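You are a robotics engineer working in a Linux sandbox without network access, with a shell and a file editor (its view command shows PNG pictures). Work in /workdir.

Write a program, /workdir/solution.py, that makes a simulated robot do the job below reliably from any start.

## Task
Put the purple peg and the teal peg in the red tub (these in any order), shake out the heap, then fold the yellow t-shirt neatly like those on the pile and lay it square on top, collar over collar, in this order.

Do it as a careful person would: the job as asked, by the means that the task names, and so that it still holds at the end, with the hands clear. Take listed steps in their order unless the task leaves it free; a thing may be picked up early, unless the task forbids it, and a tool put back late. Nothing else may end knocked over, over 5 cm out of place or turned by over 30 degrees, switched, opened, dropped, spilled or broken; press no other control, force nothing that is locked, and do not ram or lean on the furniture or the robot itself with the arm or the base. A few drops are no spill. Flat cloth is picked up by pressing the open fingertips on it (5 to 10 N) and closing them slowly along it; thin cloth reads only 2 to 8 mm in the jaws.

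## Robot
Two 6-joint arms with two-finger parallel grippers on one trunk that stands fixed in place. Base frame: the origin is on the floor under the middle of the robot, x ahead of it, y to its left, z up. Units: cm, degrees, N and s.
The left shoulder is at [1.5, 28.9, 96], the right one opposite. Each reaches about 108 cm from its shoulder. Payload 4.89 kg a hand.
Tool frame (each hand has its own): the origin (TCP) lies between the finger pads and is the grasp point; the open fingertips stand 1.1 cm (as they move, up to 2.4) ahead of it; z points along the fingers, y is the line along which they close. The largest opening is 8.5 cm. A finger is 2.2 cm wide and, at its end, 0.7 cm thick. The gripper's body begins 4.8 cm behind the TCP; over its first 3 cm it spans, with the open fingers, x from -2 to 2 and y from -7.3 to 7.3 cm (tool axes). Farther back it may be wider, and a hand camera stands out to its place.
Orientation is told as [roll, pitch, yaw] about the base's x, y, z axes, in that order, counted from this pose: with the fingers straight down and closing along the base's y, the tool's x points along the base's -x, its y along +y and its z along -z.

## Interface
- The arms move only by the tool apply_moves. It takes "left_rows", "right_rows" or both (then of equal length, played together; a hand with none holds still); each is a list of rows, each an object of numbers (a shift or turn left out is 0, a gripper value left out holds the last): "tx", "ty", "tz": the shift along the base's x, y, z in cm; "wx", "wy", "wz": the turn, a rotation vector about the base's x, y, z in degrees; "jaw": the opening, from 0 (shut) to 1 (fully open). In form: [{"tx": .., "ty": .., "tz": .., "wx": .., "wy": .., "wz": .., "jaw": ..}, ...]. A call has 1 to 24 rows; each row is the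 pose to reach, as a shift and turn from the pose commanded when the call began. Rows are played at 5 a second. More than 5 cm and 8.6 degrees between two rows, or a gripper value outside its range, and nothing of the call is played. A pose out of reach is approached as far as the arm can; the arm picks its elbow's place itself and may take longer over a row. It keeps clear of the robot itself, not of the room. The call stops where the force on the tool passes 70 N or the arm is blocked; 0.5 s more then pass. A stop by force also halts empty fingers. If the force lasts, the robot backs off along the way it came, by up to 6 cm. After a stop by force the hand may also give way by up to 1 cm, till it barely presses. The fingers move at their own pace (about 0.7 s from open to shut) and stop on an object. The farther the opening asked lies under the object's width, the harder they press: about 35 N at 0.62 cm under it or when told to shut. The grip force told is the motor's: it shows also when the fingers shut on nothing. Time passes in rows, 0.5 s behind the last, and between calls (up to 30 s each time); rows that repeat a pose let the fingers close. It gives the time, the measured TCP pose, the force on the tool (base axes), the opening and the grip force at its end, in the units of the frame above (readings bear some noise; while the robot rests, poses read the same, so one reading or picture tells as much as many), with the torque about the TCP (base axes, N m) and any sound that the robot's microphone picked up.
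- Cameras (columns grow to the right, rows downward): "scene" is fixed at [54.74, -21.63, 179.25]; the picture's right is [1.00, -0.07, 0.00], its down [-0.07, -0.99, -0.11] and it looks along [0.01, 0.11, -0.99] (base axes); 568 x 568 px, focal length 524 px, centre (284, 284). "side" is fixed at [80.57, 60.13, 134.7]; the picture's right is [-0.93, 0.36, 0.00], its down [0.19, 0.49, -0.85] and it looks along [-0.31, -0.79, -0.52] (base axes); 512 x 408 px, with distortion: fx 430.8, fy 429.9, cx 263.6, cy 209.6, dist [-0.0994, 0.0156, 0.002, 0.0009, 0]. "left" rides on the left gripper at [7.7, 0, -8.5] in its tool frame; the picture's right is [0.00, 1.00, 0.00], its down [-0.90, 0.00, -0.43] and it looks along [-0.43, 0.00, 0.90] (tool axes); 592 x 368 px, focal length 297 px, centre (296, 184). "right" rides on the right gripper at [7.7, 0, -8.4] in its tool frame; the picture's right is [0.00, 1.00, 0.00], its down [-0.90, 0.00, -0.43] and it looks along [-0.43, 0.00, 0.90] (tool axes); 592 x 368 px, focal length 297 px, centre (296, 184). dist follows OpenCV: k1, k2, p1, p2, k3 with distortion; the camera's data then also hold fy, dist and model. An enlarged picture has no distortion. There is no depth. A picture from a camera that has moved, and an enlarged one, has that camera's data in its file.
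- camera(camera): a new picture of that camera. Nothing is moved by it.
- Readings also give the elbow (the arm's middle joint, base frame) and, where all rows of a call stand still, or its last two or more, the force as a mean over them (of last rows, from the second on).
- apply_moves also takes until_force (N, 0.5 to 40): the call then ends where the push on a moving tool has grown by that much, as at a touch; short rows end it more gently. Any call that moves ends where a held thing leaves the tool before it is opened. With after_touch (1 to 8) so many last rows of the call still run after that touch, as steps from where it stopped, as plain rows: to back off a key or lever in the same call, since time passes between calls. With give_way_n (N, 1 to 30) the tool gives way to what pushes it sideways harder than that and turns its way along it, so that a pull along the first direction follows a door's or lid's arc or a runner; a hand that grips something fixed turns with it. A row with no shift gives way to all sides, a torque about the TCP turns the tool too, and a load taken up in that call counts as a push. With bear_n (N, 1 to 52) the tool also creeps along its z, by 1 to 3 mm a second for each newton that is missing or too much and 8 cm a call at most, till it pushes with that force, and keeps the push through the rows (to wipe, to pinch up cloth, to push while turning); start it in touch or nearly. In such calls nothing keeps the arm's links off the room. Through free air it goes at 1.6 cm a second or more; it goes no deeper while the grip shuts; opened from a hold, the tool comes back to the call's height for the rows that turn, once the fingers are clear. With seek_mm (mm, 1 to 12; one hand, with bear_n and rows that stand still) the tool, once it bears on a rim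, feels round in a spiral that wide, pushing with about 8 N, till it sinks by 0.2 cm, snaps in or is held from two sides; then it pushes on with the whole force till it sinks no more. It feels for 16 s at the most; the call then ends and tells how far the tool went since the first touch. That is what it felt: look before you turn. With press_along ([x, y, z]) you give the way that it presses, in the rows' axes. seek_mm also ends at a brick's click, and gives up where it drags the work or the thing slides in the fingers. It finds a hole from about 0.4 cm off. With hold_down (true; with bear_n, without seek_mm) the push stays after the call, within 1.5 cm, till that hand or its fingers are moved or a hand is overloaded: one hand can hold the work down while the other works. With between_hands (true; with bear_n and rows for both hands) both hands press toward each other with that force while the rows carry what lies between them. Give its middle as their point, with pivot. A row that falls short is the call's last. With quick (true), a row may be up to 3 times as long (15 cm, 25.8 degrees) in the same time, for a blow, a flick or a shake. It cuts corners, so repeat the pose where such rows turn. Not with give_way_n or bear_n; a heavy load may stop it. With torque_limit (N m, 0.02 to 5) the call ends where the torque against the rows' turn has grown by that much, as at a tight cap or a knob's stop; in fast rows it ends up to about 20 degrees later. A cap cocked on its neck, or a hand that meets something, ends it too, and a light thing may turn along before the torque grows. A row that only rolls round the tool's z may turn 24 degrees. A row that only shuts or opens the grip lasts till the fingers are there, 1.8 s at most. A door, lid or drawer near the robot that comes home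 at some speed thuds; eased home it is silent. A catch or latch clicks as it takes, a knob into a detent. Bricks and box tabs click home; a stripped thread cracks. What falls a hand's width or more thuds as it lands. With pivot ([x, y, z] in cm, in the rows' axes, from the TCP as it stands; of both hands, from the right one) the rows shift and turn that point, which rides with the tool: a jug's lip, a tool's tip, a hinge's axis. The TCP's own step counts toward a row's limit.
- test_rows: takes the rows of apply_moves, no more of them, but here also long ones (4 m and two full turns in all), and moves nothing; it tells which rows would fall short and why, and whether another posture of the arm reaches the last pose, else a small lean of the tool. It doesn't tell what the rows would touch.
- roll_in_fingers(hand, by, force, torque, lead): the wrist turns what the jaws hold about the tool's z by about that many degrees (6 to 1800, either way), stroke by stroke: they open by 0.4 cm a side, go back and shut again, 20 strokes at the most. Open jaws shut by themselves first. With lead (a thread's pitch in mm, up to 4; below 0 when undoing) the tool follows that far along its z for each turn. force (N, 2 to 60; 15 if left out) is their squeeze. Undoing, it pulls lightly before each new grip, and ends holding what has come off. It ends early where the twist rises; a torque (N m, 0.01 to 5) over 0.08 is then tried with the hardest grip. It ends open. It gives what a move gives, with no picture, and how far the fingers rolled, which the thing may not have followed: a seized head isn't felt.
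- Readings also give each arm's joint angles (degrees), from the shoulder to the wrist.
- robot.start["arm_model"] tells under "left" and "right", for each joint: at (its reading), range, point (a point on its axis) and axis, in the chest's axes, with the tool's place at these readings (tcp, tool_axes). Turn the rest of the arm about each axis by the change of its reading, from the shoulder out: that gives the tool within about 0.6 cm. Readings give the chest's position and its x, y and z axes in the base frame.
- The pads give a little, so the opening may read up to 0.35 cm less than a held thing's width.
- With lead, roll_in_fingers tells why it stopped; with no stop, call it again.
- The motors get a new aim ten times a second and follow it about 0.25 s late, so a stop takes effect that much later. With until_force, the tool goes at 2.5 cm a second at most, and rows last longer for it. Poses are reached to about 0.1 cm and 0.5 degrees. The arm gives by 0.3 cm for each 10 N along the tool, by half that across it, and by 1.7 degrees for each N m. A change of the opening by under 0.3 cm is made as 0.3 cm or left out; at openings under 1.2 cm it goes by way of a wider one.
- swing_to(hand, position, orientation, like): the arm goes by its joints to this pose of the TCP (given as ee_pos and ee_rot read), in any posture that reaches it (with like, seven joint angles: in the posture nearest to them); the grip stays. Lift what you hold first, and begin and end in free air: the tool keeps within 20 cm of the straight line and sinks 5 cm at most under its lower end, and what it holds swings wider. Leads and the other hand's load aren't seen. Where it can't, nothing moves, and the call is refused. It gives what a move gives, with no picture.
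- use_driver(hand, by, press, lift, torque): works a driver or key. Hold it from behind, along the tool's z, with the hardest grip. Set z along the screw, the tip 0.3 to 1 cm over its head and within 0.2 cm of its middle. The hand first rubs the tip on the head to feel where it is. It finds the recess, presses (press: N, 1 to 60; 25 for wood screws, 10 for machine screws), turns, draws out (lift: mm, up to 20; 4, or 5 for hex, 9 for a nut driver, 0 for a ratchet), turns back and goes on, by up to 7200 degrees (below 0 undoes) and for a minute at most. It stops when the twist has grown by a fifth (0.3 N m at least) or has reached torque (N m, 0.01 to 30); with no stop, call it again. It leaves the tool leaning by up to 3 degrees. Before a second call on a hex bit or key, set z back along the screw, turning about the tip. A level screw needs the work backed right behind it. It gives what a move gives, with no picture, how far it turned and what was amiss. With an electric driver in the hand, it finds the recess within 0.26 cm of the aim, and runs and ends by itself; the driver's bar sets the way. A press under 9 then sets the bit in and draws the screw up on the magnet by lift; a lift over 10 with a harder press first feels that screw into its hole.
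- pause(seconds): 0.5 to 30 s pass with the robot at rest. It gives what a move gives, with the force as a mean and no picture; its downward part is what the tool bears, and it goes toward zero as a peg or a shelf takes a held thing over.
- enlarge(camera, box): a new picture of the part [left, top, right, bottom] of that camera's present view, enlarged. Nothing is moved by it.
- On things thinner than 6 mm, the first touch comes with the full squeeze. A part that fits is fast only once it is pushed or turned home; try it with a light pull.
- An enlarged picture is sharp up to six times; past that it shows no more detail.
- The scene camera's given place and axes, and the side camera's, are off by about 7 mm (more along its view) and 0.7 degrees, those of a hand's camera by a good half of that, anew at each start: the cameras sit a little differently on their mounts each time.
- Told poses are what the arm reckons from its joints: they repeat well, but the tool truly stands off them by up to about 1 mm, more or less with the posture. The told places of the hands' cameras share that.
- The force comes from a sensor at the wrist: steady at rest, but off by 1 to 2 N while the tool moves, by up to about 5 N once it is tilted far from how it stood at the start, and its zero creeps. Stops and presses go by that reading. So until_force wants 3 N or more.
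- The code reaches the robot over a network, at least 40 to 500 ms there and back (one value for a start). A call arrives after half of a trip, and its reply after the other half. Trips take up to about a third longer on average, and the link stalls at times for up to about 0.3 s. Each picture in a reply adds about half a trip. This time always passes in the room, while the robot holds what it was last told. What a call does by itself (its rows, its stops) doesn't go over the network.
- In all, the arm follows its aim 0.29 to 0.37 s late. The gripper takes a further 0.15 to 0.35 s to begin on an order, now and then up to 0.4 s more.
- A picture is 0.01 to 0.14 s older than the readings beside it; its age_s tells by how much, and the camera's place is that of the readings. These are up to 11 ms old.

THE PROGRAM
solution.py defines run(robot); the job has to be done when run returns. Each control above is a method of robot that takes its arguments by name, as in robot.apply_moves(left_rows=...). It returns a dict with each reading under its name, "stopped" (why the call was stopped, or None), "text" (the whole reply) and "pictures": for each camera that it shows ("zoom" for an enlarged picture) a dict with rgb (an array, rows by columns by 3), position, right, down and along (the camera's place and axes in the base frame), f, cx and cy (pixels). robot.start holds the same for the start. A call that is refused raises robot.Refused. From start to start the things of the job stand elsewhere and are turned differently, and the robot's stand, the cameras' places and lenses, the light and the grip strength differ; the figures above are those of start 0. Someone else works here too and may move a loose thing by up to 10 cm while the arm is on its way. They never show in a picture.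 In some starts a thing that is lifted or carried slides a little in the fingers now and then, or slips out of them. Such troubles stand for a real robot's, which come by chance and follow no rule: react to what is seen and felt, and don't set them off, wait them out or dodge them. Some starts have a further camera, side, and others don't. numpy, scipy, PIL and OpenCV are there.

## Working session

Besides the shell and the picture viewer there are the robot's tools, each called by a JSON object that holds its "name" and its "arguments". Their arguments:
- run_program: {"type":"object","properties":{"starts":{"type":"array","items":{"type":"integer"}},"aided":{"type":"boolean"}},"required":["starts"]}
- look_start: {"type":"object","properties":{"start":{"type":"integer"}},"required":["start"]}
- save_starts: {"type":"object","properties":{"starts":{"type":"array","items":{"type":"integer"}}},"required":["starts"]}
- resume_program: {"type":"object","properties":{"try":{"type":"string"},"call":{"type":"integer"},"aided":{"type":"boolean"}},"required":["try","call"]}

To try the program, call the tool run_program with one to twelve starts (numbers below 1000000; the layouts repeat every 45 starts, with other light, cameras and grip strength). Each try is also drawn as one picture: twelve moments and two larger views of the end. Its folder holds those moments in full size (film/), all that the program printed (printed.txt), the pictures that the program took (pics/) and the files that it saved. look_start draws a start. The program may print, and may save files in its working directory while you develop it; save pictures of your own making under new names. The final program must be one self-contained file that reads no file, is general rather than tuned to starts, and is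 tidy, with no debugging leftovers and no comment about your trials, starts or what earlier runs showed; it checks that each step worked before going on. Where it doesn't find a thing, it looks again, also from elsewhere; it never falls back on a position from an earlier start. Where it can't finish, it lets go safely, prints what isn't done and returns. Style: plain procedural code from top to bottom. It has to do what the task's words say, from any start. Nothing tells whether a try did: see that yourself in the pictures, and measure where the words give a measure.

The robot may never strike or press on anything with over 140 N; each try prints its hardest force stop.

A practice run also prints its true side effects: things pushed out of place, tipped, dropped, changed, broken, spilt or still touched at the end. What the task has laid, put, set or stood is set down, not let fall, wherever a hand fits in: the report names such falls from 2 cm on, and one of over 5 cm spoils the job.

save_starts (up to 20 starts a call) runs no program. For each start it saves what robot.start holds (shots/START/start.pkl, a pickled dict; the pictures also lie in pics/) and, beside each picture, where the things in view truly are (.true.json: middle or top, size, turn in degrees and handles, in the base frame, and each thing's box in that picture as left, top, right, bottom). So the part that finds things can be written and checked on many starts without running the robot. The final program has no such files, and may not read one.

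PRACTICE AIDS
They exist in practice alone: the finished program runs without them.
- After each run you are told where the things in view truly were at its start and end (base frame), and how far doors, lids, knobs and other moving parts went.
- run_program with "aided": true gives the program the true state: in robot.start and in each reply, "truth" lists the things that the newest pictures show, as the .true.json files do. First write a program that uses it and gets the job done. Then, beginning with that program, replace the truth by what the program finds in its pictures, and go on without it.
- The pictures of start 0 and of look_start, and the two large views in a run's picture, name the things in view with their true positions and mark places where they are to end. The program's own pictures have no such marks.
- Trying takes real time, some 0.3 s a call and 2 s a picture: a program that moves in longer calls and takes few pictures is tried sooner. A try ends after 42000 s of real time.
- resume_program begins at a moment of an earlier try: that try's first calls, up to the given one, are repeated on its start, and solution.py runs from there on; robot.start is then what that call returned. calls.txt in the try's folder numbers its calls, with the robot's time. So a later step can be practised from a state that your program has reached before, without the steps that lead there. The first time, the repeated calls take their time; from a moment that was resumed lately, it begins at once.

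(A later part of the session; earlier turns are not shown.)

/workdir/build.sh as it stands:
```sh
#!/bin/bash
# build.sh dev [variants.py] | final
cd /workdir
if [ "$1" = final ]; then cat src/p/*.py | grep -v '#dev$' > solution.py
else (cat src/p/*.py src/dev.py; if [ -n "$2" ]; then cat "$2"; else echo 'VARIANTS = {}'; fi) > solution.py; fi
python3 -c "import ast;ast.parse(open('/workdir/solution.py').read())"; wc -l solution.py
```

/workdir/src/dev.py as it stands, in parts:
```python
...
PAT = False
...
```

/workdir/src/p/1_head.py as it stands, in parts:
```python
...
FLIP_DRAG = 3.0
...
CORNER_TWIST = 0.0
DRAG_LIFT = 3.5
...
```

```bash
cd /workdir; cat src/p/5_cloth.py; cat src/v11.py; cat view.py; cat mockall.sh
```

```text
# ---------------------------------------------------------------- pinching cloth

def pinch(places, across, opening, turn, follows, height, steps):
    """Presses each hand's open fingertips on the cloth at its place and shuts them along a direction, in so
    many steps. Each hand shifts by its follow as it shuts, and it can turn on by turn afterwards."""
    square = wrap(angle_of(across) - 90, 180)
    yaws = [yaw + twist for yaw in (square, square - 180, square + 180) if abs(yaw) < 125 and abs(yaw + turn) < 150
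            for twist in (0, -10, 10, -20, 20)]
    poses = choose({hand: pitched(place, yaws or [square], opening) for hand, place in places.items()})
    down, rows = {}, {}
    for hand in poses:
        down[hand], shut = shifted(poses[hand], up=height), shifted(poses[hand], follows[hand], height, 0.0)
        down[hand][:3] += finger_shortening(opening) * tool_axes(down[hand][None])[0, :, 2]
        rows[hand] = np.vstack([np.linspace(down[hand], shifted(shut, opening=1.4), steps + 1)[1:], shut])
    travel({hand: shifted(down[hand], up=2.4) for hand in down})
    if play(rows_through([down], 0.9)) or any(state["reply"][hand + "_contact_force"][2] > 28 for hand in down):
        raise Missed("the fingers came down on something")
    if play(rows) or not hold_cloth(down):
        raise Missed("the fingers caught no cloth")
    hand_shots("pinch", down)  #dev


def pinch_edge(grips, across, turn=0.0, opening=EDGE_OPENING, height=0.0):
    """Pinches the shirt's edge at each hand's grip. The outer finger sweeps the edge toward the inner one."""
    inward = {hand: across * np.sign((state["shirt"] - grips[hand]) @ across) for hand in grips}
    pinch({hand: grips[hand] + (opening / 2 - EDGE_CLEARANCE) * inward[hand] for hand in grips}, across, opening, turn,
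          {hand: EDGE_FOLLOW * opening / 2 * inward[hand] for hand in grips}, height, 4)


def release(aways, opening=3.5):
    """Opens the jaws and draws each hand off the cloth in its direction."""
    move({hand: shifted(state[hand], opening=opening) for hand in aways})
    move(*with_leans([{hand: shifted(state[hand], share * aways[hand], up) for hand in aways}
                      for share, up in ((1, 0.3), (1.3, 5))]), pace=2.5)


def let_go():
    """Lowers whatever the hands hold to the table, opens them and lifts them clear."""
    holding = [hand for hand in HANDS if holds(hand)]
    if any(state[hand][2] > state["table"] + 9 for hand in holding):
        for hand in HANDS:
            if hand not in holding:
                play(rows_through([{hand: shifted(state[hand], up=3)}, {hand: parked(hand)}]))
        room = np.minimum(state["room"], 16) - 0.15 * np.linalg.norm(MAP - [70, -5], axis=-1)
        state["shirt"] = MAP.reshape(-1, 2)[room.argmax()]
        across = state["shirt"] - np.mean([state[hand][:2] for hand in holding], 0)
        over = {hand: shifted(state[hand], across) for hand in holding}
        low = {hand: pose(over[hand][:2], 2.0, over[hand][3], opening=over[hand][6]) for hand in holding}
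        play(rows_through(with_leans([over, low]), 3.0))
    shut = [hand for hand in HANDS if state[hand][6] < 1.4]
    if shut:
        play(rows_through([{hand: shifted(state[hand], opening=4.0) for hand in shut}]))
    play(rows_through([raised({hand: state[hand] for hand in HANDS})]))


def persist(step, *arguments):
    """Runs a step that begins with a look at the shirt, and runs it again after a missed pinch."""
    for _ in range(2):
        try:
            return step(*arguments)
        except Missed as missed:
            note("MISSED", missed)  #dev
            let_go()
    return step(*arguments)


def see_shirt(height, share=0.5):
    return find_shirt(look(state["shirt"]), height, share)


# ---------------------------------------------------------------- shaking out

def find_site(footprint, reached, angles, wish):
    """The place and direction on the table at which a footprint has room and the hands reach their
    points. All are given as (ahead, to the left); reached lists (hand, point, radius)."""
    origins = MAP[::4, ::4].reshape(-1, 2)
    origins = origins[np.linalg.norm(origins - wish, axis=1) < 30]
    best = (np.inf, None, None)
    for angle in angles:
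        frame = axes_of(heading(angle))
        room = map_value(state["room"], origins[:, None] + footprint @ frame).min(1)
        cost = np.maximum(2.0 - room, 0) ** 2 + 0.04 * np.linalg.norm(origins - wish, axis=1) + abs(angle - angles[0]) / 10
        for hand, point, radius in reached:
            places = origins + point @ frame
            cost += np.maximum(np.linalg.norm(places - ARM_FOOT[hand][:2], axis=1) - radius, 0) ** 2 / 30
            cost += np.maximum(ELBOW_ROOM - map_value(state["elbow room"], places), 0) ** 2 / 8
        if cost.min() < best[0]:
            best = (cost.min(), origins[cost.argmin()], frame[0])
    note("site", best[0], best[1], angle_of(best[2]))  #dev
    return best[1:]


def covering(profile):
    """Points all over a symmetric shape, given as (ahead, half width) pairs."""
    stations, halves = np.transpose(profile)
    return np.array([(ahead, share * np.interp(ahead, stations, halves))
                     for ahead in np.union1d(stations, np.arange(stations[0], stations[-1], 3))
                     for share in np.linspace(-1, 1, 11)])


def pair(middle, axis, span, height, yaws, lean=0.0):
    """Poses for two hands that hold an edge square to the axis."""
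    return {hand: pose(middle + SIDE[hand] * span / 2 * left_of(axis), height, yaws[hand], lean * axis) for hand in HANDS}


def hand_span():
    return np.linalg.norm(state["left"][:2] - state["right"][:2])


def hand_turn(places, axis):
    """By how much the line between the hands must turn to lie square to the axis."""
    return wrap(angle_of(left_of(axis)) - angle_of(places["left"][:2] - places["right"][:2]))


def draw_taut(goal):
    """Moves the hands toward a goal until the cloth between them pulls."""
    check_grip(HANDS)
    play(rows_through([goal], 0.5), until_force=3)
    check_grip(HANDS)


def hang_and_shake(middle, axis, drop, loose, widest):
    """Lifts the pinched shirt clear of the table, draws it taut between the hands and shakes it.
    Returns the hands' yaws."""
    start, span = (state["left"][:2] + state["right"][:2]) / 2, hand_span()
    turn = hand_turn(state, axis)
    loose = max(loose, span - 1)
    widest = max(widest, loose + 3)
    wishes = []
    for share, rise in ((0, 0.25), (0.15, 0.55), (0.4, 0.8), (0.7, 1)):
        wishes.append(pair(start + share * (middle - start), heading(angle_of(axis) - (1 - share) * turn),
                           span + share * (loose - span), rise * (drop + 3),
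                           {hand: state[hand][3] + share * turn for hand in HANDS}))
    yaws = {hand: state[hand][3] + turn for hand in HANDS}
    *goals, highest = with_leans(wishes + [pair(middle, axis, widest, drop + 14, yaws)])
    taut = {hand: shifted(highest[hand], up=-11) for hand in HANDS}
    move(*goals, {hand: shifted(taut[hand], -SIDE[hand] * (widest - loose) / 2 * left_of(axis)) for hand in HANDS})
    draw_taut(taut)
    high, = with_leans([{hand: shifted(state[hand], up=11) for hand in HANDS}])
    if play({hand: np.repeat([high[hand], state[hand]] * 2, (2, 2, 2, 4), 0) for hand in HANDS}, quick=True):
        raise Mishap("the shake was cut short")
    check_grip(HANDS)
    fixed_shots("hang")  #dev
    return yaws


def shake_by_ends():
    """Takes the heap by its two ends, shakes it and lays it down sideways. Returns the direction of the free edge."""
    shirt = see_shirt(0.5, 0.85)[0]
    snap("heap", shirt)  #dev
    points = cells(shirt)
    angle = max(range(-135, 45, 3), key=lambda each: np.ptp(points @ heading(each)))
    places = {}
    for hand in HANDS:
        end = farthest(points, -SIDE[hand] * heading(angle))
        places[hand] = points[np.linalg.norm(points - end, axis=1) < 5].mean(0)
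    start = SLEEVE_DROP - 3
    origin, axis = find_site(covering([(3, 10), (10, 15), (start - 8, 16.5), (start - 0.5, 16.5)]),
                             [("right", (start, -21), 98), ("right", (0, -20), 96), ("left", (0, 20), 78)],
                             [90, 86, 82, 94], points.mean(0) - [2, 19])
    note("ends", places)  #dev
    pinch(places, left_of(heading(angle)), HEAP_OPENING, hand_turn(places, axis), dict.fromkeys(HANDS, (0, 0)), 0.2, 0)
    yaws = hang_and_shake(origin + start * axis, axis, SLEEVE_DROP, 35, 44)
    move(*with_leans([pair(origin + ahead * axis, axis, hand_span() - slack, height, yaws)
                      for ahead, height, slack in ((start - 5, SLEEVE_DROP - 8, 0.5), (10, 10.5, 1), (0, 2.0, 2))]), pace=3.5)
    release(dict.fromkeys(HANDS, -0.5 * axis), 5.0)
    state["shirt"] = origin + 12 * axis
    return axis


def shake_by_hem(outward):
    """Takes the shirt by the corners of the hem that lies outward, shakes it and swings it out face down,
    with the hem toward the robot. Returns the direction of the collar."""
    shirt, views = see_shirt(0.5)
    snap("lay1", shirt)  #dev
    note("print", *[print_area(shirt, views, (colour,)) for colour in ("red", "teal", "blue", "white")])  #dev
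    face_up = print_area(shirt, views, ("teal", "white")) > 1.5 * print_area(shirt, views, ("red",)) + 3
    corners = [farthest(cells(shirt), heading(angle_of(outward) + turn)) for turn in (38, -38)]
    along = unit(corners[0] - corners[1])
    grips = dict(zip(HANDS if face_up else HANDS[::-1], (corners[0] - 1.5 * along, corners[1] + 1.5 * along)))
    hem, axis = find_site(covering([(-3.5, 9), (-0.5, 16.5), (2, 17.5), (6, 16), (19, 15.5), (24, 19), (31, 23), (40, 10)]),
                          [(hand, (ahead, aside * SIDE[hand]), 94) for hand in HANDS
                           for ahead, aside in ((SWING_REACH, 14), (31, 20), (3, 15.5))],
                          [0, -4, 4, -8, 8, -12, 12, -16, 16], state["shirt"] - [20, -7])
    note("hem", corners, face_up)  #dev
    pinch_edge(grips, left_of(along), hand_turn(grips, axis))
    yaws = hang_and_shake(hem + (SWING_REACH - 26) * axis, axis, HEM_DROP, 24, 32)

    far, landed = with_leans([pair(hem + SWING_REACH * axis, axis, hand_span(), HEM_DROP + 5.5, yaws, 15),
                              pair(hem + EDGE_BITE * axis, axis, hand_span() - 1, 1.3, yaws, 20)])
    move({hand: shifted(far[hand], -26 * axis, -3) for hand in HANDS})
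    rows = {}
    for hand in HANDS:
        throw = [shifted(far[hand], back * axis, up) for back, up in ((-18, -2), (-8, -1), (0, 0), (-1, -7), (-4, -14))]
        rows[hand] = np.vstack([throw, np.linspace(throw[-1], landed[hand], 10)[1:]])
    note("swing", far, landed, [arm_balls(hand, rows[hand])[1].max() for hand in HANDS])  #dev
    if play(rows, quick=True):
        raise Mishap("the swing was cut short")
    check_grip(HANDS)
    release(dict.fromkeys(HANDS, -1.5 * axis))
    state["shirt"] = hem + 20 * axis
    return axis


def see_spread_shirt(axis):
    """The cells and the frame of the shirt, which has to lie flat and face down."""
    shirt, views = see_shirt(0.5)
    frame = measure_shirt(shirt, axis)
    note("frame", frame); snap("lay2", shirt)  #dev
    if print_area(shirt, views, ("red", "teal", "white")) > 15:
        raise Mishap("the shirt lies face up")
    if frame["width"] < 0.66 * frame["length"] or frame["length"] < 1.15 * frame["width"]:
        raise Mishap("the shirt does not lie flat")
    return shirt, frame


# ---------------------------------------------------------------- folding

def fold_over(grips, line, outward, rests):
    """Pinches an edge at each hand's grip and carries it in an arch across a line, to rest at a height."""
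    pinch_edge(grips, outward)
    carry_over(grips, line, outward, rests)


def carry_over(grips, line, outward, rests):
    wishes = []
    for angle in (35, 70, 105, 145, 180):
        wish, share = {}, angle / 180
        for hand, grip in grips.items():
            radius = max((grip - line) @ outward - EDGE_BITE, 1.0)
            beyond = (state[hand][:2] - line) @ outward
            aside = radius * heading(angle)[0] + (beyond - radius) * max(1 - 2 * share, 0) + FOLD_SLACK * share
            wish[hand] = pose(within_reach(hand, state[hand][:2] + (aside - beyond) * outward),
                              FOLD_ARCH * radius * heading(angle)[1] + rests[hand] * min(1.6 * share + 0.3, 1),
                              state[hand][3], FOLD_LEAN * share * outward)
        wishes.append(wish)
    move(*with_leans(wishes), pace=3.0)
    check_grip(grips)
    hand_shots("fold", grips)  #dev
    release(dict.fromkeys(grips, -3.0 * outward), 3.0)


def side_grips(shirt, frame, far_hand, outward):
    """Where to take a side of the shirt: its sleeve by the far hand, and by the other hand as near to the
    hem as there is room."""
    points = cells(shirt)
    ahead = (points - frame["origin"]) @ frame["axis"]
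    for station in np.arange(2.4, 14):
        low = farthest(points[abs(ahead - station) < 0.6], outward)
        if map_value(state["elbow room"], low) > ELBOW_ROOM - 1:
            break
    sleeve = farthest(points[ahead > frame["length"] / 2], unit(outward + 0.3 * frame["axis"])) - 0.5 * frame["axis"]
    return {hand: sleeve if hand == far_hand else low for hand in HANDS}


def fold_side(shirt, frame, far_hand, line, outward, layers):
    """Folds what lies beyond a line in across it. Returns the shirt's cells afterwards."""
    for _ in range(4):
        grips = side_grips(shirt, frame, far_hand, outward)
        grips = {hand: grip for hand, grip in grips.items() if (grip - line) @ outward > 2.2}
        note("side", far_hand, grips, line, outward)  #dev
        if not grips:
            return shirt
        try:
            fold_over(grips, line, outward, {hand: 1.3 + 0.5 * layers if hand == far_hand else 1.6 for hand in grips})
        except Missed as missed:
            note("MISSED", missed)  #dev
            let_go()
        shirt = see_shirt(0.7)[0]
        snap("side", shirt)  #dev
    raise Mishap("a side of the shirt would not fold in")


def fold_sides(axis):
    """Folds both sides in, to the width of the pile."""
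    shirt, frame = see_spread_shirt(axis)
    width = state["pile"]["width"] + SIZE_MARGIN
    axis, left = frame["axis"], left_of(frame["axis"])
    shirt = fold_side(shirt, frame, "left", frame["origin"] + width / 2 * left, left, 1)
    edge, left = edge_line(cells(shirt), left, frame["origin"] + 3 * axis, frame["origin"] + (frame["length"] - 5) * axis)
    note("first edge", (edge - frame["origin"]) @ left_of(axis), angle_of(left), width)  #dev
    return fold_side(shirt, frame, "right", edge - width * left, -left, 2)


def end_grip(shirt, frame, side):
    """The point of a folded shirt's lower edge that lies just inside its left (1) or right (-1) corner."""
    aside = side * (frame["width"] / 2 - 2.6)
    back = outline(cells(shirt) - frame["origin"], -frame["axis"], [-aside])[0]
    return frame["origin"] + np.array([-back, aside]) @ axes_of(frame["axis"])


def fold_hem_up(shirt, axis):
    """Folds the hem up toward the collar, to the length of the pile. If the collar lies too far off, the
    shirt is first drawn nearer."""
    for _ in range(3):
        strip = measure_shirt(shirt, axis)
        note("strip", strip)  #dev
        axis = strip["axis"]
        grips = {hand: end_grip(shirt, strip, SIDE[hand]) for hand in HANDS}
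        half = strip["length"] - state["pile"]["length"] - SIZE_MARGIN + HALF_SHIFT
        try:
            pinch_edge(grips, axis)
        except Missed as missed:
            note("MISSED", missed)  #dev
            let_go()
            shirt = see_shirt(0.7)[0]
            continue
        nearer = max(np.linalg.norm(grips[hand] + (2 * half - EDGE_BITE) * axis - ARM_FOOT[hand][:2]) - 99 for hand in HANDS)
        note("nearer", nearer)  #dev
        if nearer > 2.5:
            move(*with_leans([{hand: shifted(state[hand], -back * axis, 6) for hand in HANDS} for back in (0, nearer - 2.2)]),
                 pace=2.5)
            grips = {hand: grips[hand] - nearer * axis for hand in HANDS}
        line = (grips["left"] + grips["right"]) / 2 + half * axis
        carry_over(grips, line, -axis, dict.fromkeys(HANDS, 2.8))
        state["shirt"] = line + 11 * axis
        return axis
    raise Mishap("the hem would not fold up")


# ---------------------------------------------------------------- stacking

def see_folded(axis):
    """The cells and the frame of the folded shirt on the table."""
    shirt = with_print(*find_shirt(look(state["shirt"], 50), 1.2))
    folded = measure_shirt(shirt, axis)
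    note("bundle", folded); snap("bundle", shirt)  #dev
    return shirt, folded


def turn_over(axis):
    """Lifts the folded shirt by the corners of its last fold and lays it down front up, turned so that one
    of these corners points toward the pile. Returns the new direction of the collar."""
    shirt, folded = see_folded(axis)
    axis, length = folded["axis"], folded["length"]
    edge, facing = find_site(covering([(-2, 10), (length + FLIP_DRAG, 10)]),
                             [("left", (3, -6.5), 91), ("right", (3, 6.5), 88), ("right", (length - 4, 6.5), 88)],
                             [125, 130, 135, 140, 145], state["pile"]["middle"] + [-18, 34])
    turn = wrap(angle_of(-facing) - angle_of(axis))
    pinch_edge({hand: end_grip(shirt, folded, SIDE[hand]) for hand in HANDS}, axis, turn, FOLD_OPENING, 0.15)
    start, span = (state["left"][:2] + state["right"][:2]) / 2, hand_span() + 0.3
    yaws = {hand: state[hand][3] for hand in HANDS}
    wishes = [pair(start + ahead * axis, axis, span, height, yaws) for ahead, height in ((1, 7), (4, 17), (4, length + 4))]
    yaws = {hand: yaws[hand] + turn for hand in HANDS}
    wishes += [pair(edge + ahead * facing, -facing, span, height, yaws, -FLIP_LEAN)
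               for ahead, height in ((length + FLIP_DRAG + 1, length + 4), (length / 2 + FLIP_DRAG + 1, length / 2 + 2.5),
                                     (FLIP_DRAG + 4, 4), (3, 1.6))]
    goals = with_leans(wishes)
    note("flip", turn, goals[3], goals[-1])  #dev
    move(*goals[:4], pace=3.0)
    check_grip(HANDS)
    fixed_shots("flip")  #dev
    move(*goals[4:], pace=2.2)
    check_grip(HANDS)
    release(dict.fromkeys(HANDS, -2.5 * facing), 3.5)
    state["shirt"] = edge + length / 2 * facing
    return facing


def drag_path(start, first, goal, last, trail):
    """A way for a pinched corner from start to goal along which the cloth, trailing behind it by a length,
    swings from the first heading to the last. Returns its places and the cloth's heading at each."""
    ends = start - trail * first, goal - trail * last
    pulls = np.linalg.norm(goal - start) * np.linspace(0.1, 0.8, 12)
    share = np.linspace(0, 1, 49)[:, None]
    paths = []
    for out in pulls:
        for into in pulls:
            second, third = ends[0] + out * first, ends[1] - into * last
            near = (1 - share) ** 2 * ends[0] + 2 * share * (1 - share) * second + share ** 2 * third
            far = (1 - share) ** 2 * second + 2 * share * (1 - share) * third + share ** 2 * ends[1]
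            paths.append(within_reach("right", near + share * (far - near) + trail * unit(far - near)))
    paths = np.array(paths)
    headings = np.tile(first, paths.shape[:2] + (1,))
    for step in range(1, len(share)):
        headings[:, step] = unit(paths[:, step] - paths[:, step - 1] + trail * headings[:, step - 1])
    slant = np.degrees(np.arccos(np.clip((unit(np.diff(paths, axis=1)) * headings[:, 1:]).sum(-1), -1, 1)))
    miss = np.degrees(np.linalg.norm(headings[:, -1] - last, axis=1))
    reach = np.linalg.norm(paths - ARM_FOOT["right"][:2], axis=-1).max(1)
    best = (miss ** 2 / 4 + (slant.max(1) / 15) ** 2 + slant[:, -8:].mean(1) / 10 + np.maximum(reach - 100, 0) / 5).argmin()
    note("path miss", miss[best], "slant", slant[best].max(), slant[best, -1], "reach", reach[best])  #dev
    return paths[best, 2::2], np.degrees(np.unwrap(np.arctan2(headings[best, :, 1], headings[best, :, 0])))[2::2]


def draw_onto_pile(axis):
    """Pinches the right corner of the last fold and draws the shirt by it, flat, up onto the pile."""
    shirt, folded = see_folded(axis)
    axis, pile = folded["axis"], state["pile"]
    across = heading(angle_of(axis) + CORNER_TWIST)
    grip = farthest(cells(shirt), -across) if CORNER_TWIST else end_grip(shirt, folded, -1)
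    travel({"left": parked("left")})
    travel(choose({"left": viewpoints(pile["middle"] + [0, 12], 55, -50, 40)}))  #dev
    pinch_edge({"right": grip}, across, wrap(angle_of(pile["axis"]) - angle_of(axis)), FOLD_OPENING, 0.15)
    held = state["right"]
    corner = axes_of(axis) @ (held[:2] + 0.5 * across - folded["middle"])
    goal = pile["middle"] + corner @ axes_of(pile["axis"])
    first, last = [unit(corner) @ axes_of(each) for each in (axis, pile["axis"])]
    trail = (corner @ corner + DRAG_SPREAD ** 2) / np.linalg.norm(corner)
    note("drag", corner, goal, trail)  #dev
    wishes = [{"right": shifted(held, up=1.5)}]
    for place, angle in zip(*drag_path(held[:2], first, goal, last, trail)):
        outside = (abs(axes_of(pile["axis"]) @ (place - pile["middle"])) - [pile["length"] / 2, pile["width"] / 2]).max()
        height = min(np.interp(outside, (4, 13), (pile["height"] + DRAG_LIFT, 3)),
                     pile["height"] + 1.0 + 0.5 * np.linalg.norm(goal - place))
        wishes.append({"right": pose(place, height, held[3] + wrap(angle - angle_of(first)), -15 * heading(angle))})
    goals = with_leans(wishes)
    note("goals", goals[12], goals[18], goals[-1])  #dev
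    for part in (goals[:13], goals[13:19], goals[19:]):
        move(*part, pace=3.0)
        check_grip(["right"])
        hand_shots("drag", HANDS)  #dev
    release({"right": 2.0 * last}, 4.0)


def see_stacked():
    pile = state["pile"]
    shirt = with_print(*find_shirt(pile_pictures(), pile["height"] + 1.2))
    laid = measure_shirt(shirt, pile["axis"])
    note("laid", laid, "off", axes_of(pile["axis"]) @ (laid["middle"] - pile["middle"])); snap("laid", shirt)  #dev
    return laid


def stack_shirt(axis):
    axis = persist(turn_over, axis)
    locate_pile()
    persist(draw_onto_pile, axis)
    laid = see_stacked()
    pat_test(laid)  #dev


def run(robot):
    state.clear()
    state.update(robot=robot, reply=robot.start, obstacles=[])
    variant()  #dev
    state.update({hand: measured_pose(hand, 0) for hand in HANDS})
    left_to_do = ["put the pegs in the tub", "shake out the heap", "fold the t-shirt", "lay it on the pile"]
    try:
        pictures = survey()
        snap("survey")  #dev
        put_pegs_in_tub(pictures)
        left_to_do.pop(0)
        study_pile(pictures)
        find_shirt(pictures, 2.0)
        map_table(pictures + look(state["shirt"] - [8, 0]))
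        outward = persist(shake_by_ends)
        axis = persist(shake_by_hem, outward)
        left_to_do.pop(0)
        axis = fold_hem_up(fold_sides(axis), axis)
        left_to_do.pop(0)
        stack_shirt(axis)
        left_to_do.pop(0)
    except (Mishap, GiveUp, robot.Refused) as trouble:
        note("TROUBLE", trouble); fixed_shots("trouble")  #dev
        let_go()
        print("Not done: %s (%s)." % (", ".join(left_to_do), trouble))
VARIANTS = {}
for _i, _n in enumerate([52, 54, 59, 49, 45, 62, 61, 46, 48, 55, 51, 56]):
    VARIANTS[_n] = dict(SLEEVE_SLANT=(-.15, .3)[_i // 2 % 2], SLEEVE_LIFT=(2.5, 2.5, 5.)[_i // 2 % 3], STACK_BEND=(45., 35., 55.)[_i % 3],
                        BUNDLE_PITCH=0. if _n in (52, 62) else 15. if _n in (54, 59) else 30.)
"""view.py cols px/cm half tag[,tag] run start[,start] [cam index]: top views of the snapshots"""
import pickle,sys,glob,cv2,numpy as np
from ortho import ortho,sheet
def top(f,s,half,k=-1,c=None,z=None):
    d=pickle.load(open(f,'rb')); t=(d['truth'] or {}).get('yellow t-shirt'); tag=f.split('_')[-1][:-4]
    m=None if d['mask'] is None else np.unpackbits(d['mask']).reshape(480,600)
    if tag in('laid','pile'): c=d['pile']['middle']; z=79.5 if tag=='laid' else 78
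    if c is None: c=np.argwhere(m).mean(0)/4+[20,-85] if m is not None else t['centre'][:2]
    c=np.round(c); x0,y1=c[0]-half,c[1]+half
    im=ortho(d['pics'][k][1],x0,c[0]+half,c[1]-half,y1,s,z or 74.6).copy(); px=lambda q:(int((q[0]-x0)*s),int((y1-q[1])*s))
    for x in range(int(np.ceil(x0/10)*10),int(c[0]+half),10):
        cv2.putText(im,str(x),(int((x-x0)*s)-8,10),0,.33,(0,0,255))
        for y in range(int(np.floor(y1/10)*10),int(c[1]-half),-10):
            cv2.circle(im,px((x,y)),1,(0,0,255),-1); cv2.putText(im,str(y),(0,int((y1-y)*s)+4),0,.33,(0,0,255))
    if t:
        for q in list(t['own_corners'])+[t['neck']]: cv2.circle(im,px(q),2,(255,0,255),1)
    cv2.putText(im,f.split('start')[-1][:-4],(3,im.shape[0]-5),0,.42,(200,0,200))
    return im
def files(tags,run,starts): return [f for n in starts.split(',') for f in sorted(glob.glob(f'/workdir/runs/{run}_start{n}/*.pkl')) if f.split('_')[-1][:-4] in tags.split(',')]
if __name__=='__main__':
    cols,s,half,tags,run,starts=sys.argv[1:7]; k=int(sys.argv[7]) if len(sys.argv)>7 else -1
    if half=='raw':
        ims=[]
        for f in files(tags,run,starts):
            ps=pickle.load(open(f,'rb'))['pics']
            for c,p,_ in (ps if len(sys.argv)<8 else [ps[k]]):
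                im=cv2.resize(p['rgb'],None,fx=float(s),fy=float(s),interpolation=cv2.INTER_AREA); cv2.putText(im,f.split('start')[-1][:-4]+' '+c,(3,12),0,.42,(255,0,255)); ims.append(im)
        sheet(ims,int(cols))
    else: sheet([top(f,float(s),float(half),k) for f in files(tags,run,starts)],int(cols))
cd /workdir; (python3 mock.py 0 1 2 3 4 5 6 7 8 9 > /tmp/a.txt 2>&1 & python3 mock.py 10 11 12 13 14 15 16 17 18 19 > /tmp/b.txt 2>&1; wait); cat /tmp/a.txt /tmp/b.txt | cut -c1-330
```

```bash
cd /workdir; cat > src/v12.py <<'E'
VARIANTS = {}
for _i, _n in enumerate([90, 91, 92, 93, 94, 96, 97, 99, 100, 101, 104, 107]):
    VARIANTS[_n] = dict(CORNER_TWIST=(0., 40.)[_i % 2], DRAG_LIFT=(2.5, 4.5)[_i // 2 % 2], PAT=True, FLIP_DRAG=(3., 3., 6.)[_i % 3])
E
./build.sh dev src/v12.py
```

```text
1290 solution.py
```

{"name": "run_program", "arguments": {"starts": [90,91,92,93,94,96,97,99,100,101,104,107], "aided": true}}

```text
start 90: the program ran to its end; ended at 219 s after 104 calls; force stops 0; side effects: none; picture: runs/012_start90/film.png
truly, at the start (base frame, cm): purple peg middle [68.5, -25.4, 74.8], turned 7.0 degrees; red tub top [46.1, 0.0, 74.4], turned 158.0 degrees; teal peg middle [85.9, -29.9, 74.8], turned -168.0 degrees; yellow t-shirt middle [80.9, -4.1, 77.2], its own corners (two of the hem, then the upper outer ends) [[75.6, -10.0, 74.1], [80.1, -4.3, 74.1], [91.3, -7.5, 74.1], [71.6, -2.5, 74.1]], the middle of its top edge [88.4, 0.3, 74.5], 20% lying open; red tub middle [46.1, 0.0, 75.5], turned -22.0 degrees; small washing basket middle [70.2, 26.7, 78.2], turned -132.0 degrees
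truly, at the end (base frame, cm): purple peg middle [48.0, 0.7, 75.2], turned -26.0 degrees; red tub top [46.0, -0.2, 74.4], turned 158.0 degrees; teal peg middle [43.4, -1.0, 75.2], turned 159.0 degrees; yellow t-shirt middle [81.8, -11.1, 74.6], its own corners (two of the hem, then the upper outer ends) [[59.0, -23.7, 74.2], [65.4, 6.9, 74.3], [92.1, -4.4, 76.8], [92.4, -31.3, 74.5]], the middle of its top edge [101.1, -8.0, 74.2], 75% lying open; red tub middle [46.0, -0.2, 75.5], turned -22.0 degrees; small washing basket middle [70.2, 26.7, 78.2], turned -132.0 degrees
Not done: fold the t-shirt, lay it on the pile (a hand fell short of its goal).

start 91: the program ran to its end; ended at 289 s after 151 calls; force stops 0; side effects: none; picture: runs/012_start91/film.png
truly, at the start (base frame, cm): purple peg middle [66.5, -20.6, 74.8], turned 116.0 degrees; red tub top [46.7, 1.6, 74.4], turned 137.0 degrees; teal peg middle [81.9, -29.9, 74.8], turned -75.0 degrees; yellow t-shirt middle [78.2, -2.3, 77.2], its own corners (two of the hem, then the upper outer ends) [[83.5, 3.6, 74.1], [79.0, -2.1, 74.1], [67.8, 1.2, 74.1], [87.5, -3.8, 74.1]], the middle of its top edge [70.7, -6.6, 74.5], 21% lying open; red tub middle [46.7, 1.6, 75.5], turned -43.0 degrees; small washing basket middle [70.2, 28.9, 78.2], turned -121.0 degrees
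truly, at the end (base frame, cm): purple peg middle [49.2, 1.5, 75.2], turned 133.0 degrees; red tub top [46.7, 1.5, 74.4], turned 138.0 degrees; teal peg middle [44.3, 1.6, 75.2], turned -43.0 degrees; yellow t-shirt middle [101.2, -45.0, 79.3], its own corners (two of the hem, then the upper outer ends) [[105.9, -34.3, 77.5], [111.1, -46.1, 78.9], [101.7, -40.9, 78.7], [103.5, -38.5, 80.1]], the middle of its top edge [112.1, -41.7, 77.1], 30% lying open; folded blue t-shirt middle [98.4, -47.6, 77.1], turned -56.0 degrees; folded green t-shirt middle [100.5, -44.6, 75.0], turned -51.0 degrees; small washing basket middle [70.2, 28.9, 78.2], turned -121.0 degrees

start 92: the program ran to its end; ended at 339 s after 165 calls; force stops 0; side effects: none; picture: runs/012_start92/film.png
truly, at the start (base frame, cm): purple peg middle [66.6, -20.3, 74.8], turned -48.0 degrees; red tub top [50.4, 10.1, 74.4], turned 167.0 degrees; teal peg middle [83.8, -27.2, 74.8], turned -8.0 degrees; yellow t-shirt middle [81.8, 1.2, 77.2], its own corners (two of the hem, then the upper outer ends) [[87.0, 7.2, 74.1], [82.5, 1.4, 74.1], [71.3, 4.7, 74.1], [91.1, -0.3, 74.1]], the middle of its top edge [74.2, -3.1, 74.5], 21% lying open; red tub middle [50.4, 10.1, 75.5], turned -13.0 degrees; small washing basket middle [74.2, 32.7, 78.2], turned -119.0 degrees
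truly, at the end (base frame, cm): purple peg middle [51.5, 11.1, 75.2], turned -17.0 degrees; red tub top [49.6, 9.9, 74.4], turned 167.0 degrees; teal peg middle [47.3, 8.7, 75.2], turned -14.0 degrees; yellow t-shirt middle [104.8, -40.4, 79.2], its own corners (two of the hem, then the upper outer ends) [[102.9, -29.1, 78.9], [113.4, -35.1, 79.1], [105.4, -36.8, 80.2], [107.0, -33.7, 78.9]], the middle of its top edge [114.5, -32.5, 78.1], 32% lying open; folded blue t-shirt middle [106.0, -40.9, 77.1], turned -33.0 degrees; folded green t-shirt middle [105.9, -39.3, 75.0], turned -36.0 degrees; small washing basket middle [74.2, 32.7, 78.2], turned -119.0 degrees

start 93: the program ran to its end; ended at 356 s after 162 calls; force stops 0; side effects: none; picture: runs/012_start93/film.png
truly, at the start (base frame, cm): purple peg middle [72.6, -30.4, 74.8], turned -32.0 degrees; red tub top [52.5, 0.8, 74.4], turned 107.0 degrees; teal peg middle [88.3, -33.4, 74.8], turned 13.0 degrees; yellow t-shirt middle [84.4, -7.6, 77.2], its own corners (two of the hem, then the upper outer ends) [[79.2, -13.5, 74.1], [83.6, -7.8, 74.1], [94.8, -11.1, 74.1], [75.1, -6.1, 74.1]], the middle of its top edge [91.9, -3.3, 74.5], 20% lying open; red tub middle [52.5, 0.8, 75.5], turned -73.0 degrees; small washing basket middle [73.9, 23.7, 78.2], turned -135.0 degrees
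truly, at the end (base frame, cm): purple peg middle [54.9, -0.4, 75.2], turned -76.0 degrees; red tub top [52.6, 0.8, 74.4], turned 107.0 degrees; teal peg middle [50.8, 2.1, 75.2], turned -73.0 degrees; yellow t-shirt middle [108.7, -49.8, 79.3], its own corners (two of the hem, then the upper outer ends) [[111.1, -37.2, 78.5], [120.5, -49.2, 78.7], [116.0, -50.6, 79.0], [106.5, -41.9, 79.2]], the middle of its top edge [118.7, -44.8, 77.9], 30% lying open; folded blue t-shirt middle [108.3, -50.3, 77.1], turned -55.0 degrees; folded green t-shirt middle [109.3, -49.3, 75.0], turned -57.0 degrees

start 94: the program ran to its end; ended at 270 s after 128 calls; force stops 0; side effects: none; picture: runs/012_start94/film.png
truly, at the start (base frame, cm): purple peg middle [64.0, -32.4, 74.8], turned -104.0 degrees; red tub top [43.8, -0.8, 74.4], turned 138.0 degrees; teal peg middle [77.9, -44.2, 74.8], turned 47.0 degrees; yellow t-shirt middle [74.7, -12.9, 77.2], its own corners (two of the hem, then the upper outer ends) [[79.9, -7.0, 74.1], [75.5, -12.7, 74.1], [64.3, -9.4, 74.1], [84.0, -14.5, 74.1]], the middle of its top edge [67.2, -17.2, 74.5], 21% lying open; small washing basket middle [65.1, 21.1, 78.2], turned -134.0 degrees; red tub middle [43.8, -0.8, 75.5], turned -42.0 degrees
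truly, at the end (base frame, cm): purple peg middle [46.5, -0.2, 75.2], turned 134.0 degrees; red tub top [43.9, -0.6, 74.4], turned 138.0 degrees; teal peg middle [41.7, -0.3, 75.2], turned -41.0 degrees; yellow t-shirt middle [71.2, -12.3, 75.6], its own corners (two of the hem, then the upper outer ends) [[62.5, -9.7, 74.2], [71.1, -2.5, 74.1], [67.6, -13.2, 76.3], [70.8, -8.6, 74.5]], the middle of its top edge [65.7, -1.9, 74.2], 28% lying open; red tub middle [43.9, -0.6, 75.5], turned -42.0 degrees
Not done: lay it on the pile (a hand fell short of its goal).

start 96: the program ran to its end; ended at 303 s after 151 calls; force stops 0; side effects: line pile tipped; line pile on the floor; line pile was pushed out of place; picture: runs/012_start96/film.png
truly, at the start (base frame, cm): purple peg middle [68.7, -25.4, 74.8], turned -101.0 degrees; red tub top [49.7, 1.8, 74.4], turned 156.0 degrees; teal peg middle [81.9, -28.3, 74.8], turned 168.0 degrees; yellow t-shirt middle [80.9, -4.1, 77.2], its own corners (two of the hem, then the upper outer ends) [[75.6, -10.0, 74.1], [80.1, -4.3, 74.1], [91.3, -7.5, 74.1], [71.6, -2.5, 74.1]], the middle of its top edge [88.4, 0.3, 74.5], 20% lying open; red tub middle [49.7, 1.8, 75.5], turned -24.0 degrees; small washing basket middle [75.1, 30.9, 78.2], turned -132.0 degrees
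truly, at the end (base frame, cm): purple peg middle [51.9, 3.0, 75.2], turned 151.0 degrees; red tub top [49.7, 1.9, 74.4], turned 156.0 degrees; teal peg middle [47.3, 1.4, 75.2], turned 156.0 degrees; yellow t-shirt middle [102.2, -44.3, 77.0], its own corners (two of the hem, then the upper outer ends) [[103.8, -34.9, 76.0], [109.4, -46.8, 76.9], [112.0, -45.2, 75.3], [106.1, -41.5, 77.4]], the middle of its top edge [113.2, -37.6, 74.2], 33% lying open; folded green t-shirt middle [99.7, -47.6, 75.0], turned -61.0 degrees; small washing basket middle [75.1, 30.9, 78.2], turned -132.0 degrees

start 97: the program ran to its end; ended at 206 s after 103 calls; force stops 0; side effects: none; picture: runs/012_start97/film.png
truly, at the start (base frame, cm): purple peg middle [64.5, -25.1, 74.8], turned -31.0 degrees; red tub top [43.5, -5.2, 74.4], turned 140.0 degrees; teal peg middle [76.5, -29.4, 74.8], turned -81.0 degrees; yellow t-shirt middle [73.8, -4.1, 77.2], its own corners (two of the hem, then the upper outer ends) [[68.6, -10.0, 74.1], [73.0, -4.3, 74.1], [84.2, -7.5, 74.1], [64.5, -2.5, 74.1]], the middle of its top edge [81.3, 0.3, 74.5], 20% lying open; small washing basket middle [65.8, 26.3, 78.2], turned -150.0 degrees; red tub middle [43.5, -5.2, 75.5], turned -40.0 degrees; folded blue t-shirt middle [95.4, -41.7, 77.1], turned -46.0 degrees
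truly, at the end (base frame, cm): purple peg middle [46.2, -4.9, 75.2], turned -43.0 degrees; red tub top [43.6, -5.1, 74.4], turned 140.0 degrees; teal peg middle [41.4, -5.1, 75.2], turned -40.0 degrees; yellow t-shirt middle [79.3, -12.0, 74.7], its own corners (two of the hem, then the upper outer ends) [[57.0, -24.4, 74.6], [57.3, -6.8, 75.6], [87.1, -8.8, 76.1], [88.0, -25.2, 74.9]], the middle of its top edge [98.9, -8.9, 74.2], 72% lying open
Not done: fold the t-shirt, lay it on the pile (a side of the shirt would not fold in).

start 99: the program ran to its end; ended at 244 s after 126 calls; force stops 0; side effects: none; picture: runs/012_start99/film.png
truly, at the start (base frame, cm): purple peg middle [63.3, -27.7, 74.8], turned -121.0 degrees; red tub top [45.4, -1.8, 74.4], turned 169.0 degrees; teal peg middle [77.2, -33.4, 74.8], turned 112.0 degrees; yellow t-shirt middle [74.7, -5.8, 77.2], its own corners (two of the hem, then the upper outer ends) [[79.9, 0.1, 74.1], [75.5, -5.6, 74.1], [64.3, -2.4, 74.1], [84.0, -7.4, 74.1]], the middle of its top edge [67.2, -10.2, 74.5], 21% lying open; small washing basket middle [66.4, 27.8, 78.2], turned -137.0 degrees; red tub middle [45.4, -1.8, 75.5], turned -11.0 degrees
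truly, at the end (base frame, cm): purple peg middle [47.4, 0.2, 75.2], turned 164.0 degrees; red tub top [45.4, -1.5, 74.4], turned 169.0 degrees; teal peg middle [43.2, -2.4, 75.2], turned 168.0 degrees; yellow t-shirt middle [74.2, -0.8, 75.4], its own corners (two of the hem, then the upper outer ends) [[66.7, 0.4, 74.2], [75.7, 7.5, 74.3], [68.9, 3.2, 75.5], [71.1, 2.4, 74.1]], the middle of its top edge [66.3, 10.8, 74.2], 34% lying open; red tub middle [45.4, -1.5, 75.5], turned -11.0 degrees; folded blue t-shirt middle [99.5, -42.5, 77.1], turned -52.0 degrees; folded green t-shirt middle [100.5, -42.0, 75.0], turned -55.0 degrees
Not done: lay it on the pile (a hand fell short of its goal).

start 100: the program ran to its end; ended at 363 s after 165 calls; force stops 0; side effects: none; picture: runs/012_start100/film.png
truly, at the start (base frame, cm): purple peg middle [78.0, -19.0, 74.8], turned -123.0 degrees; red tub top [59.4, 10.1, 74.4], turned 156.0 degrees; teal peg middle [88.2, -19.8, 74.8], turned 51.0 degrees; yellow t-shirt middle [85.3, 4.8, 77.2], its own corners (two of the hem, then the upper outer ends) [[90.5, 10.7, 74.1], [86.1, 5.0, 74.1], [74.9, 8.2, 74.1], [94.6, 3.2, 74.1]], the middle of its top edge [77.8, 0.4, 74.5], 21% lying open; red tub middle [59.4, 10.1, 75.5], turned -24.0 degrees; small washing basket middle [77.0, 36.1, 78.2], turned -147.0 degrees
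truly, at the end (base frame, cm): purple peg middle [60.4, 10.9, 75.2], turned 151.0 degrees; red tub top [58.1, 10.1, 74.4], turned 156.0 degrees; teal peg middle [55.7, 9.3, 75.2], turned -25.0 degrees; yellow t-shirt middle [107.0, -30.8, 78.3], its own corners (two of the hem, then the upper outer ends) [[104.6, -20.6, 74.6], [114.7, -26.8, 79.0], [105.5, -27.7, 79.7], [109.7, -28.2, 78.7]], the middle of its top edge [112.8, -19.6, 78.3], 31% lying open; folded blue t-shirt middle [112.8, -31.1, 77.1], turned -28.0 degrees; folded green t-shirt middle [112.1, -29.3, 75.0], turned -33.0 degrees

start 101: the program ran to its end; ended at 325 s after 163 calls; force stops 0; side effects: none; picture: runs/012_start101/film.png
truly, at the start (base frame, cm): purple peg middle [77.9, -20.0, 74.8], turned -48.0 degrees; red tub top [51.4, 14.1, 74.4], turned 129.0 degrees; teal peg middle [89.1, -23.2, 74.8], turned 39.0 degrees; yellow t-shirt middle [85.3, 4.8, 77.2], its own corners (two of the hem, then the upper outer ends) [[90.5, 10.7, 74.1], [86.1, 5.0, 74.1], [74.9, 8.2, 74.1], [94.6, 3.2, 74.1]], the middle of its top edge [77.8, 0.4, 74.5], 21% lying open; small washing basket middle [79.6, 37.5, 78.2], turned -146.0 degrees; red tub middle [51.4, 14.1, 75.5], turned -51.0 degrees
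truly, at the end (base frame, cm): purple peg middle [53.6, 13.8, 75.2], turned -55.0 degrees; red tub top [51.3, 14.0, 74.4], turned 129.0 degrees; teal peg middle [48.7, 14.6, 75.2], turned -52.0 degrees; yellow t-shirt middle [106.7, -31.0, 78.2], its own corners (two of the hem, then the upper outer ends) [[109.2, -23.5, 75.9], [114.3, -27.6, 78.4], [106.2, -26.3, 78.6], [110.5, -28.8, 78.5]], the middle of its top edge [117.4, -24.4, 76.2], 29% lying open; folded blue t-shirt middle [108.1, -40.7, 77.1], turned -73.0 degrees; folded green t-shirt middle [110.9, -33.7, 75.0], turned -60.0 degrees

start 104: the program ran to its end; ended at 311 s after 150 calls; force stops 0; side effects: none; picture: runs/012_start104/film.png
truly, at the start (base frame, cm): purple peg middle [68.8, -22.0, 74.8], turned 38.0 degrees; red tub top [43.7, 4.9, 74.4], turned 164.0 degrees; teal peg middle [81.5, -34.7, 74.8], turned -82.0 degrees; yellow t-shirt middle [77.3, -0.5, 77.2], its own corners (two of the hem, then the upper outer ends) [[72.1, -6.5, 74.1], [76.5, -0.7, 74.1], [87.8, -4.0, 74.1], [68.0, 1.0, 74.1]], the middle of its top edge [84.9, 3.8, 74.5], 20% lying open; red tub middle [43.7, 4.9, 75.5], turned -16.0 degrees; small washing basket middle [72.7, 33.4, 78.2], turned -148.0 degrees; folded blue t-shirt middle [102.7, -44.1, 77.1], turned -67.0 degrees
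truly, at the end (base frame, cm): purple peg middle [46.0, 6.9, 75.2], turned -18.0 degrees; red tub top [43.8, 5.2, 74.4], turned 165.0 degrees; teal peg middle [41.5, 4.7, 75.2], turned -14.0 degrees; yellow t-shirt middle [103.1, -43.1, 79.2], its own corners (two of the hem, then the upper outer ends) [[110.3, -33.7, 78.6], [116.1, -49.7, 77.5], [102.9, -43.4, 79.7], [102.3, -37.7, 79.0]], the middle of its top edge [113.6, -39.6, 77.8], 30% lying open; folded blue t-shirt middle [102.8, -44.1, 77.1], turned -67.0 degrees; folded green t-shirt middle [103.1, -43.2, 75.0], turned -69.0 degrees; small washing basket middle [72.7, 33.4, 78.2], turned -148.0 degrees

start 107: the program ran to its end; ended at 284 s after 147 calls; force stops 0; side effects: none; picture: runs/012_start107/film.png
truly, at the start (base frame, cm): purple peg middle [65.5, -29.8, 74.8], turned -54.0 degrees; red tub top [39.8, 1.1, 74.4], turned 141.0 degrees; teal peg middle [74.8, -29.1, 74.8], turned -88.0 degrees; yellow t-shirt middle [74.7, -5.8, 77.2], its own corners (two of the hem, then the upper outer ends) [[79.9, 0.1, 74.1], [75.5, -5.6, 74.1], [64.3, -2.4, 74.1], [84.0, -7.4, 74.1]], the middle of its top edge [67.2, -10.2, 74.5], 21% lying open; small washing basket middle [67.7, 27.4, 78.2], turned -123.0 degrees; red tub middle [39.8, 1.1, 75.5], turned -39.0 degrees
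truly, at the end (base frame, cm): purple peg middle [41.8, 1.2, 75.2], turned -45.0 degrees; red tub top [39.6, 0.9, 74.4], turned 141.0 degrees; teal peg middle [36.9, 0.9, 75.2], turned -40.0 degrees; yellow t-shirt middle [97.7, -45.6, 79.2], its own corners (two of the hem, then the upper outer ends) [[99.1, -34.9, 78.8], [106.8, -41.9, 79.1], [98.1, -41.0, 79.8], [99.8, -42.4, 78.6]], the middle of its top edge [107.0, -38.5, 77.5], 30% lying open; folded blue t-shirt middle [97.6, -47.8, 77.1], turned -36.0 degrees; folded green t-shirt middle [97.5, -44.8, 75.0], turned -37.0 degrees; small washing basket middle [67.7, 27.4, 78.2], turned -123.0 degrees
```

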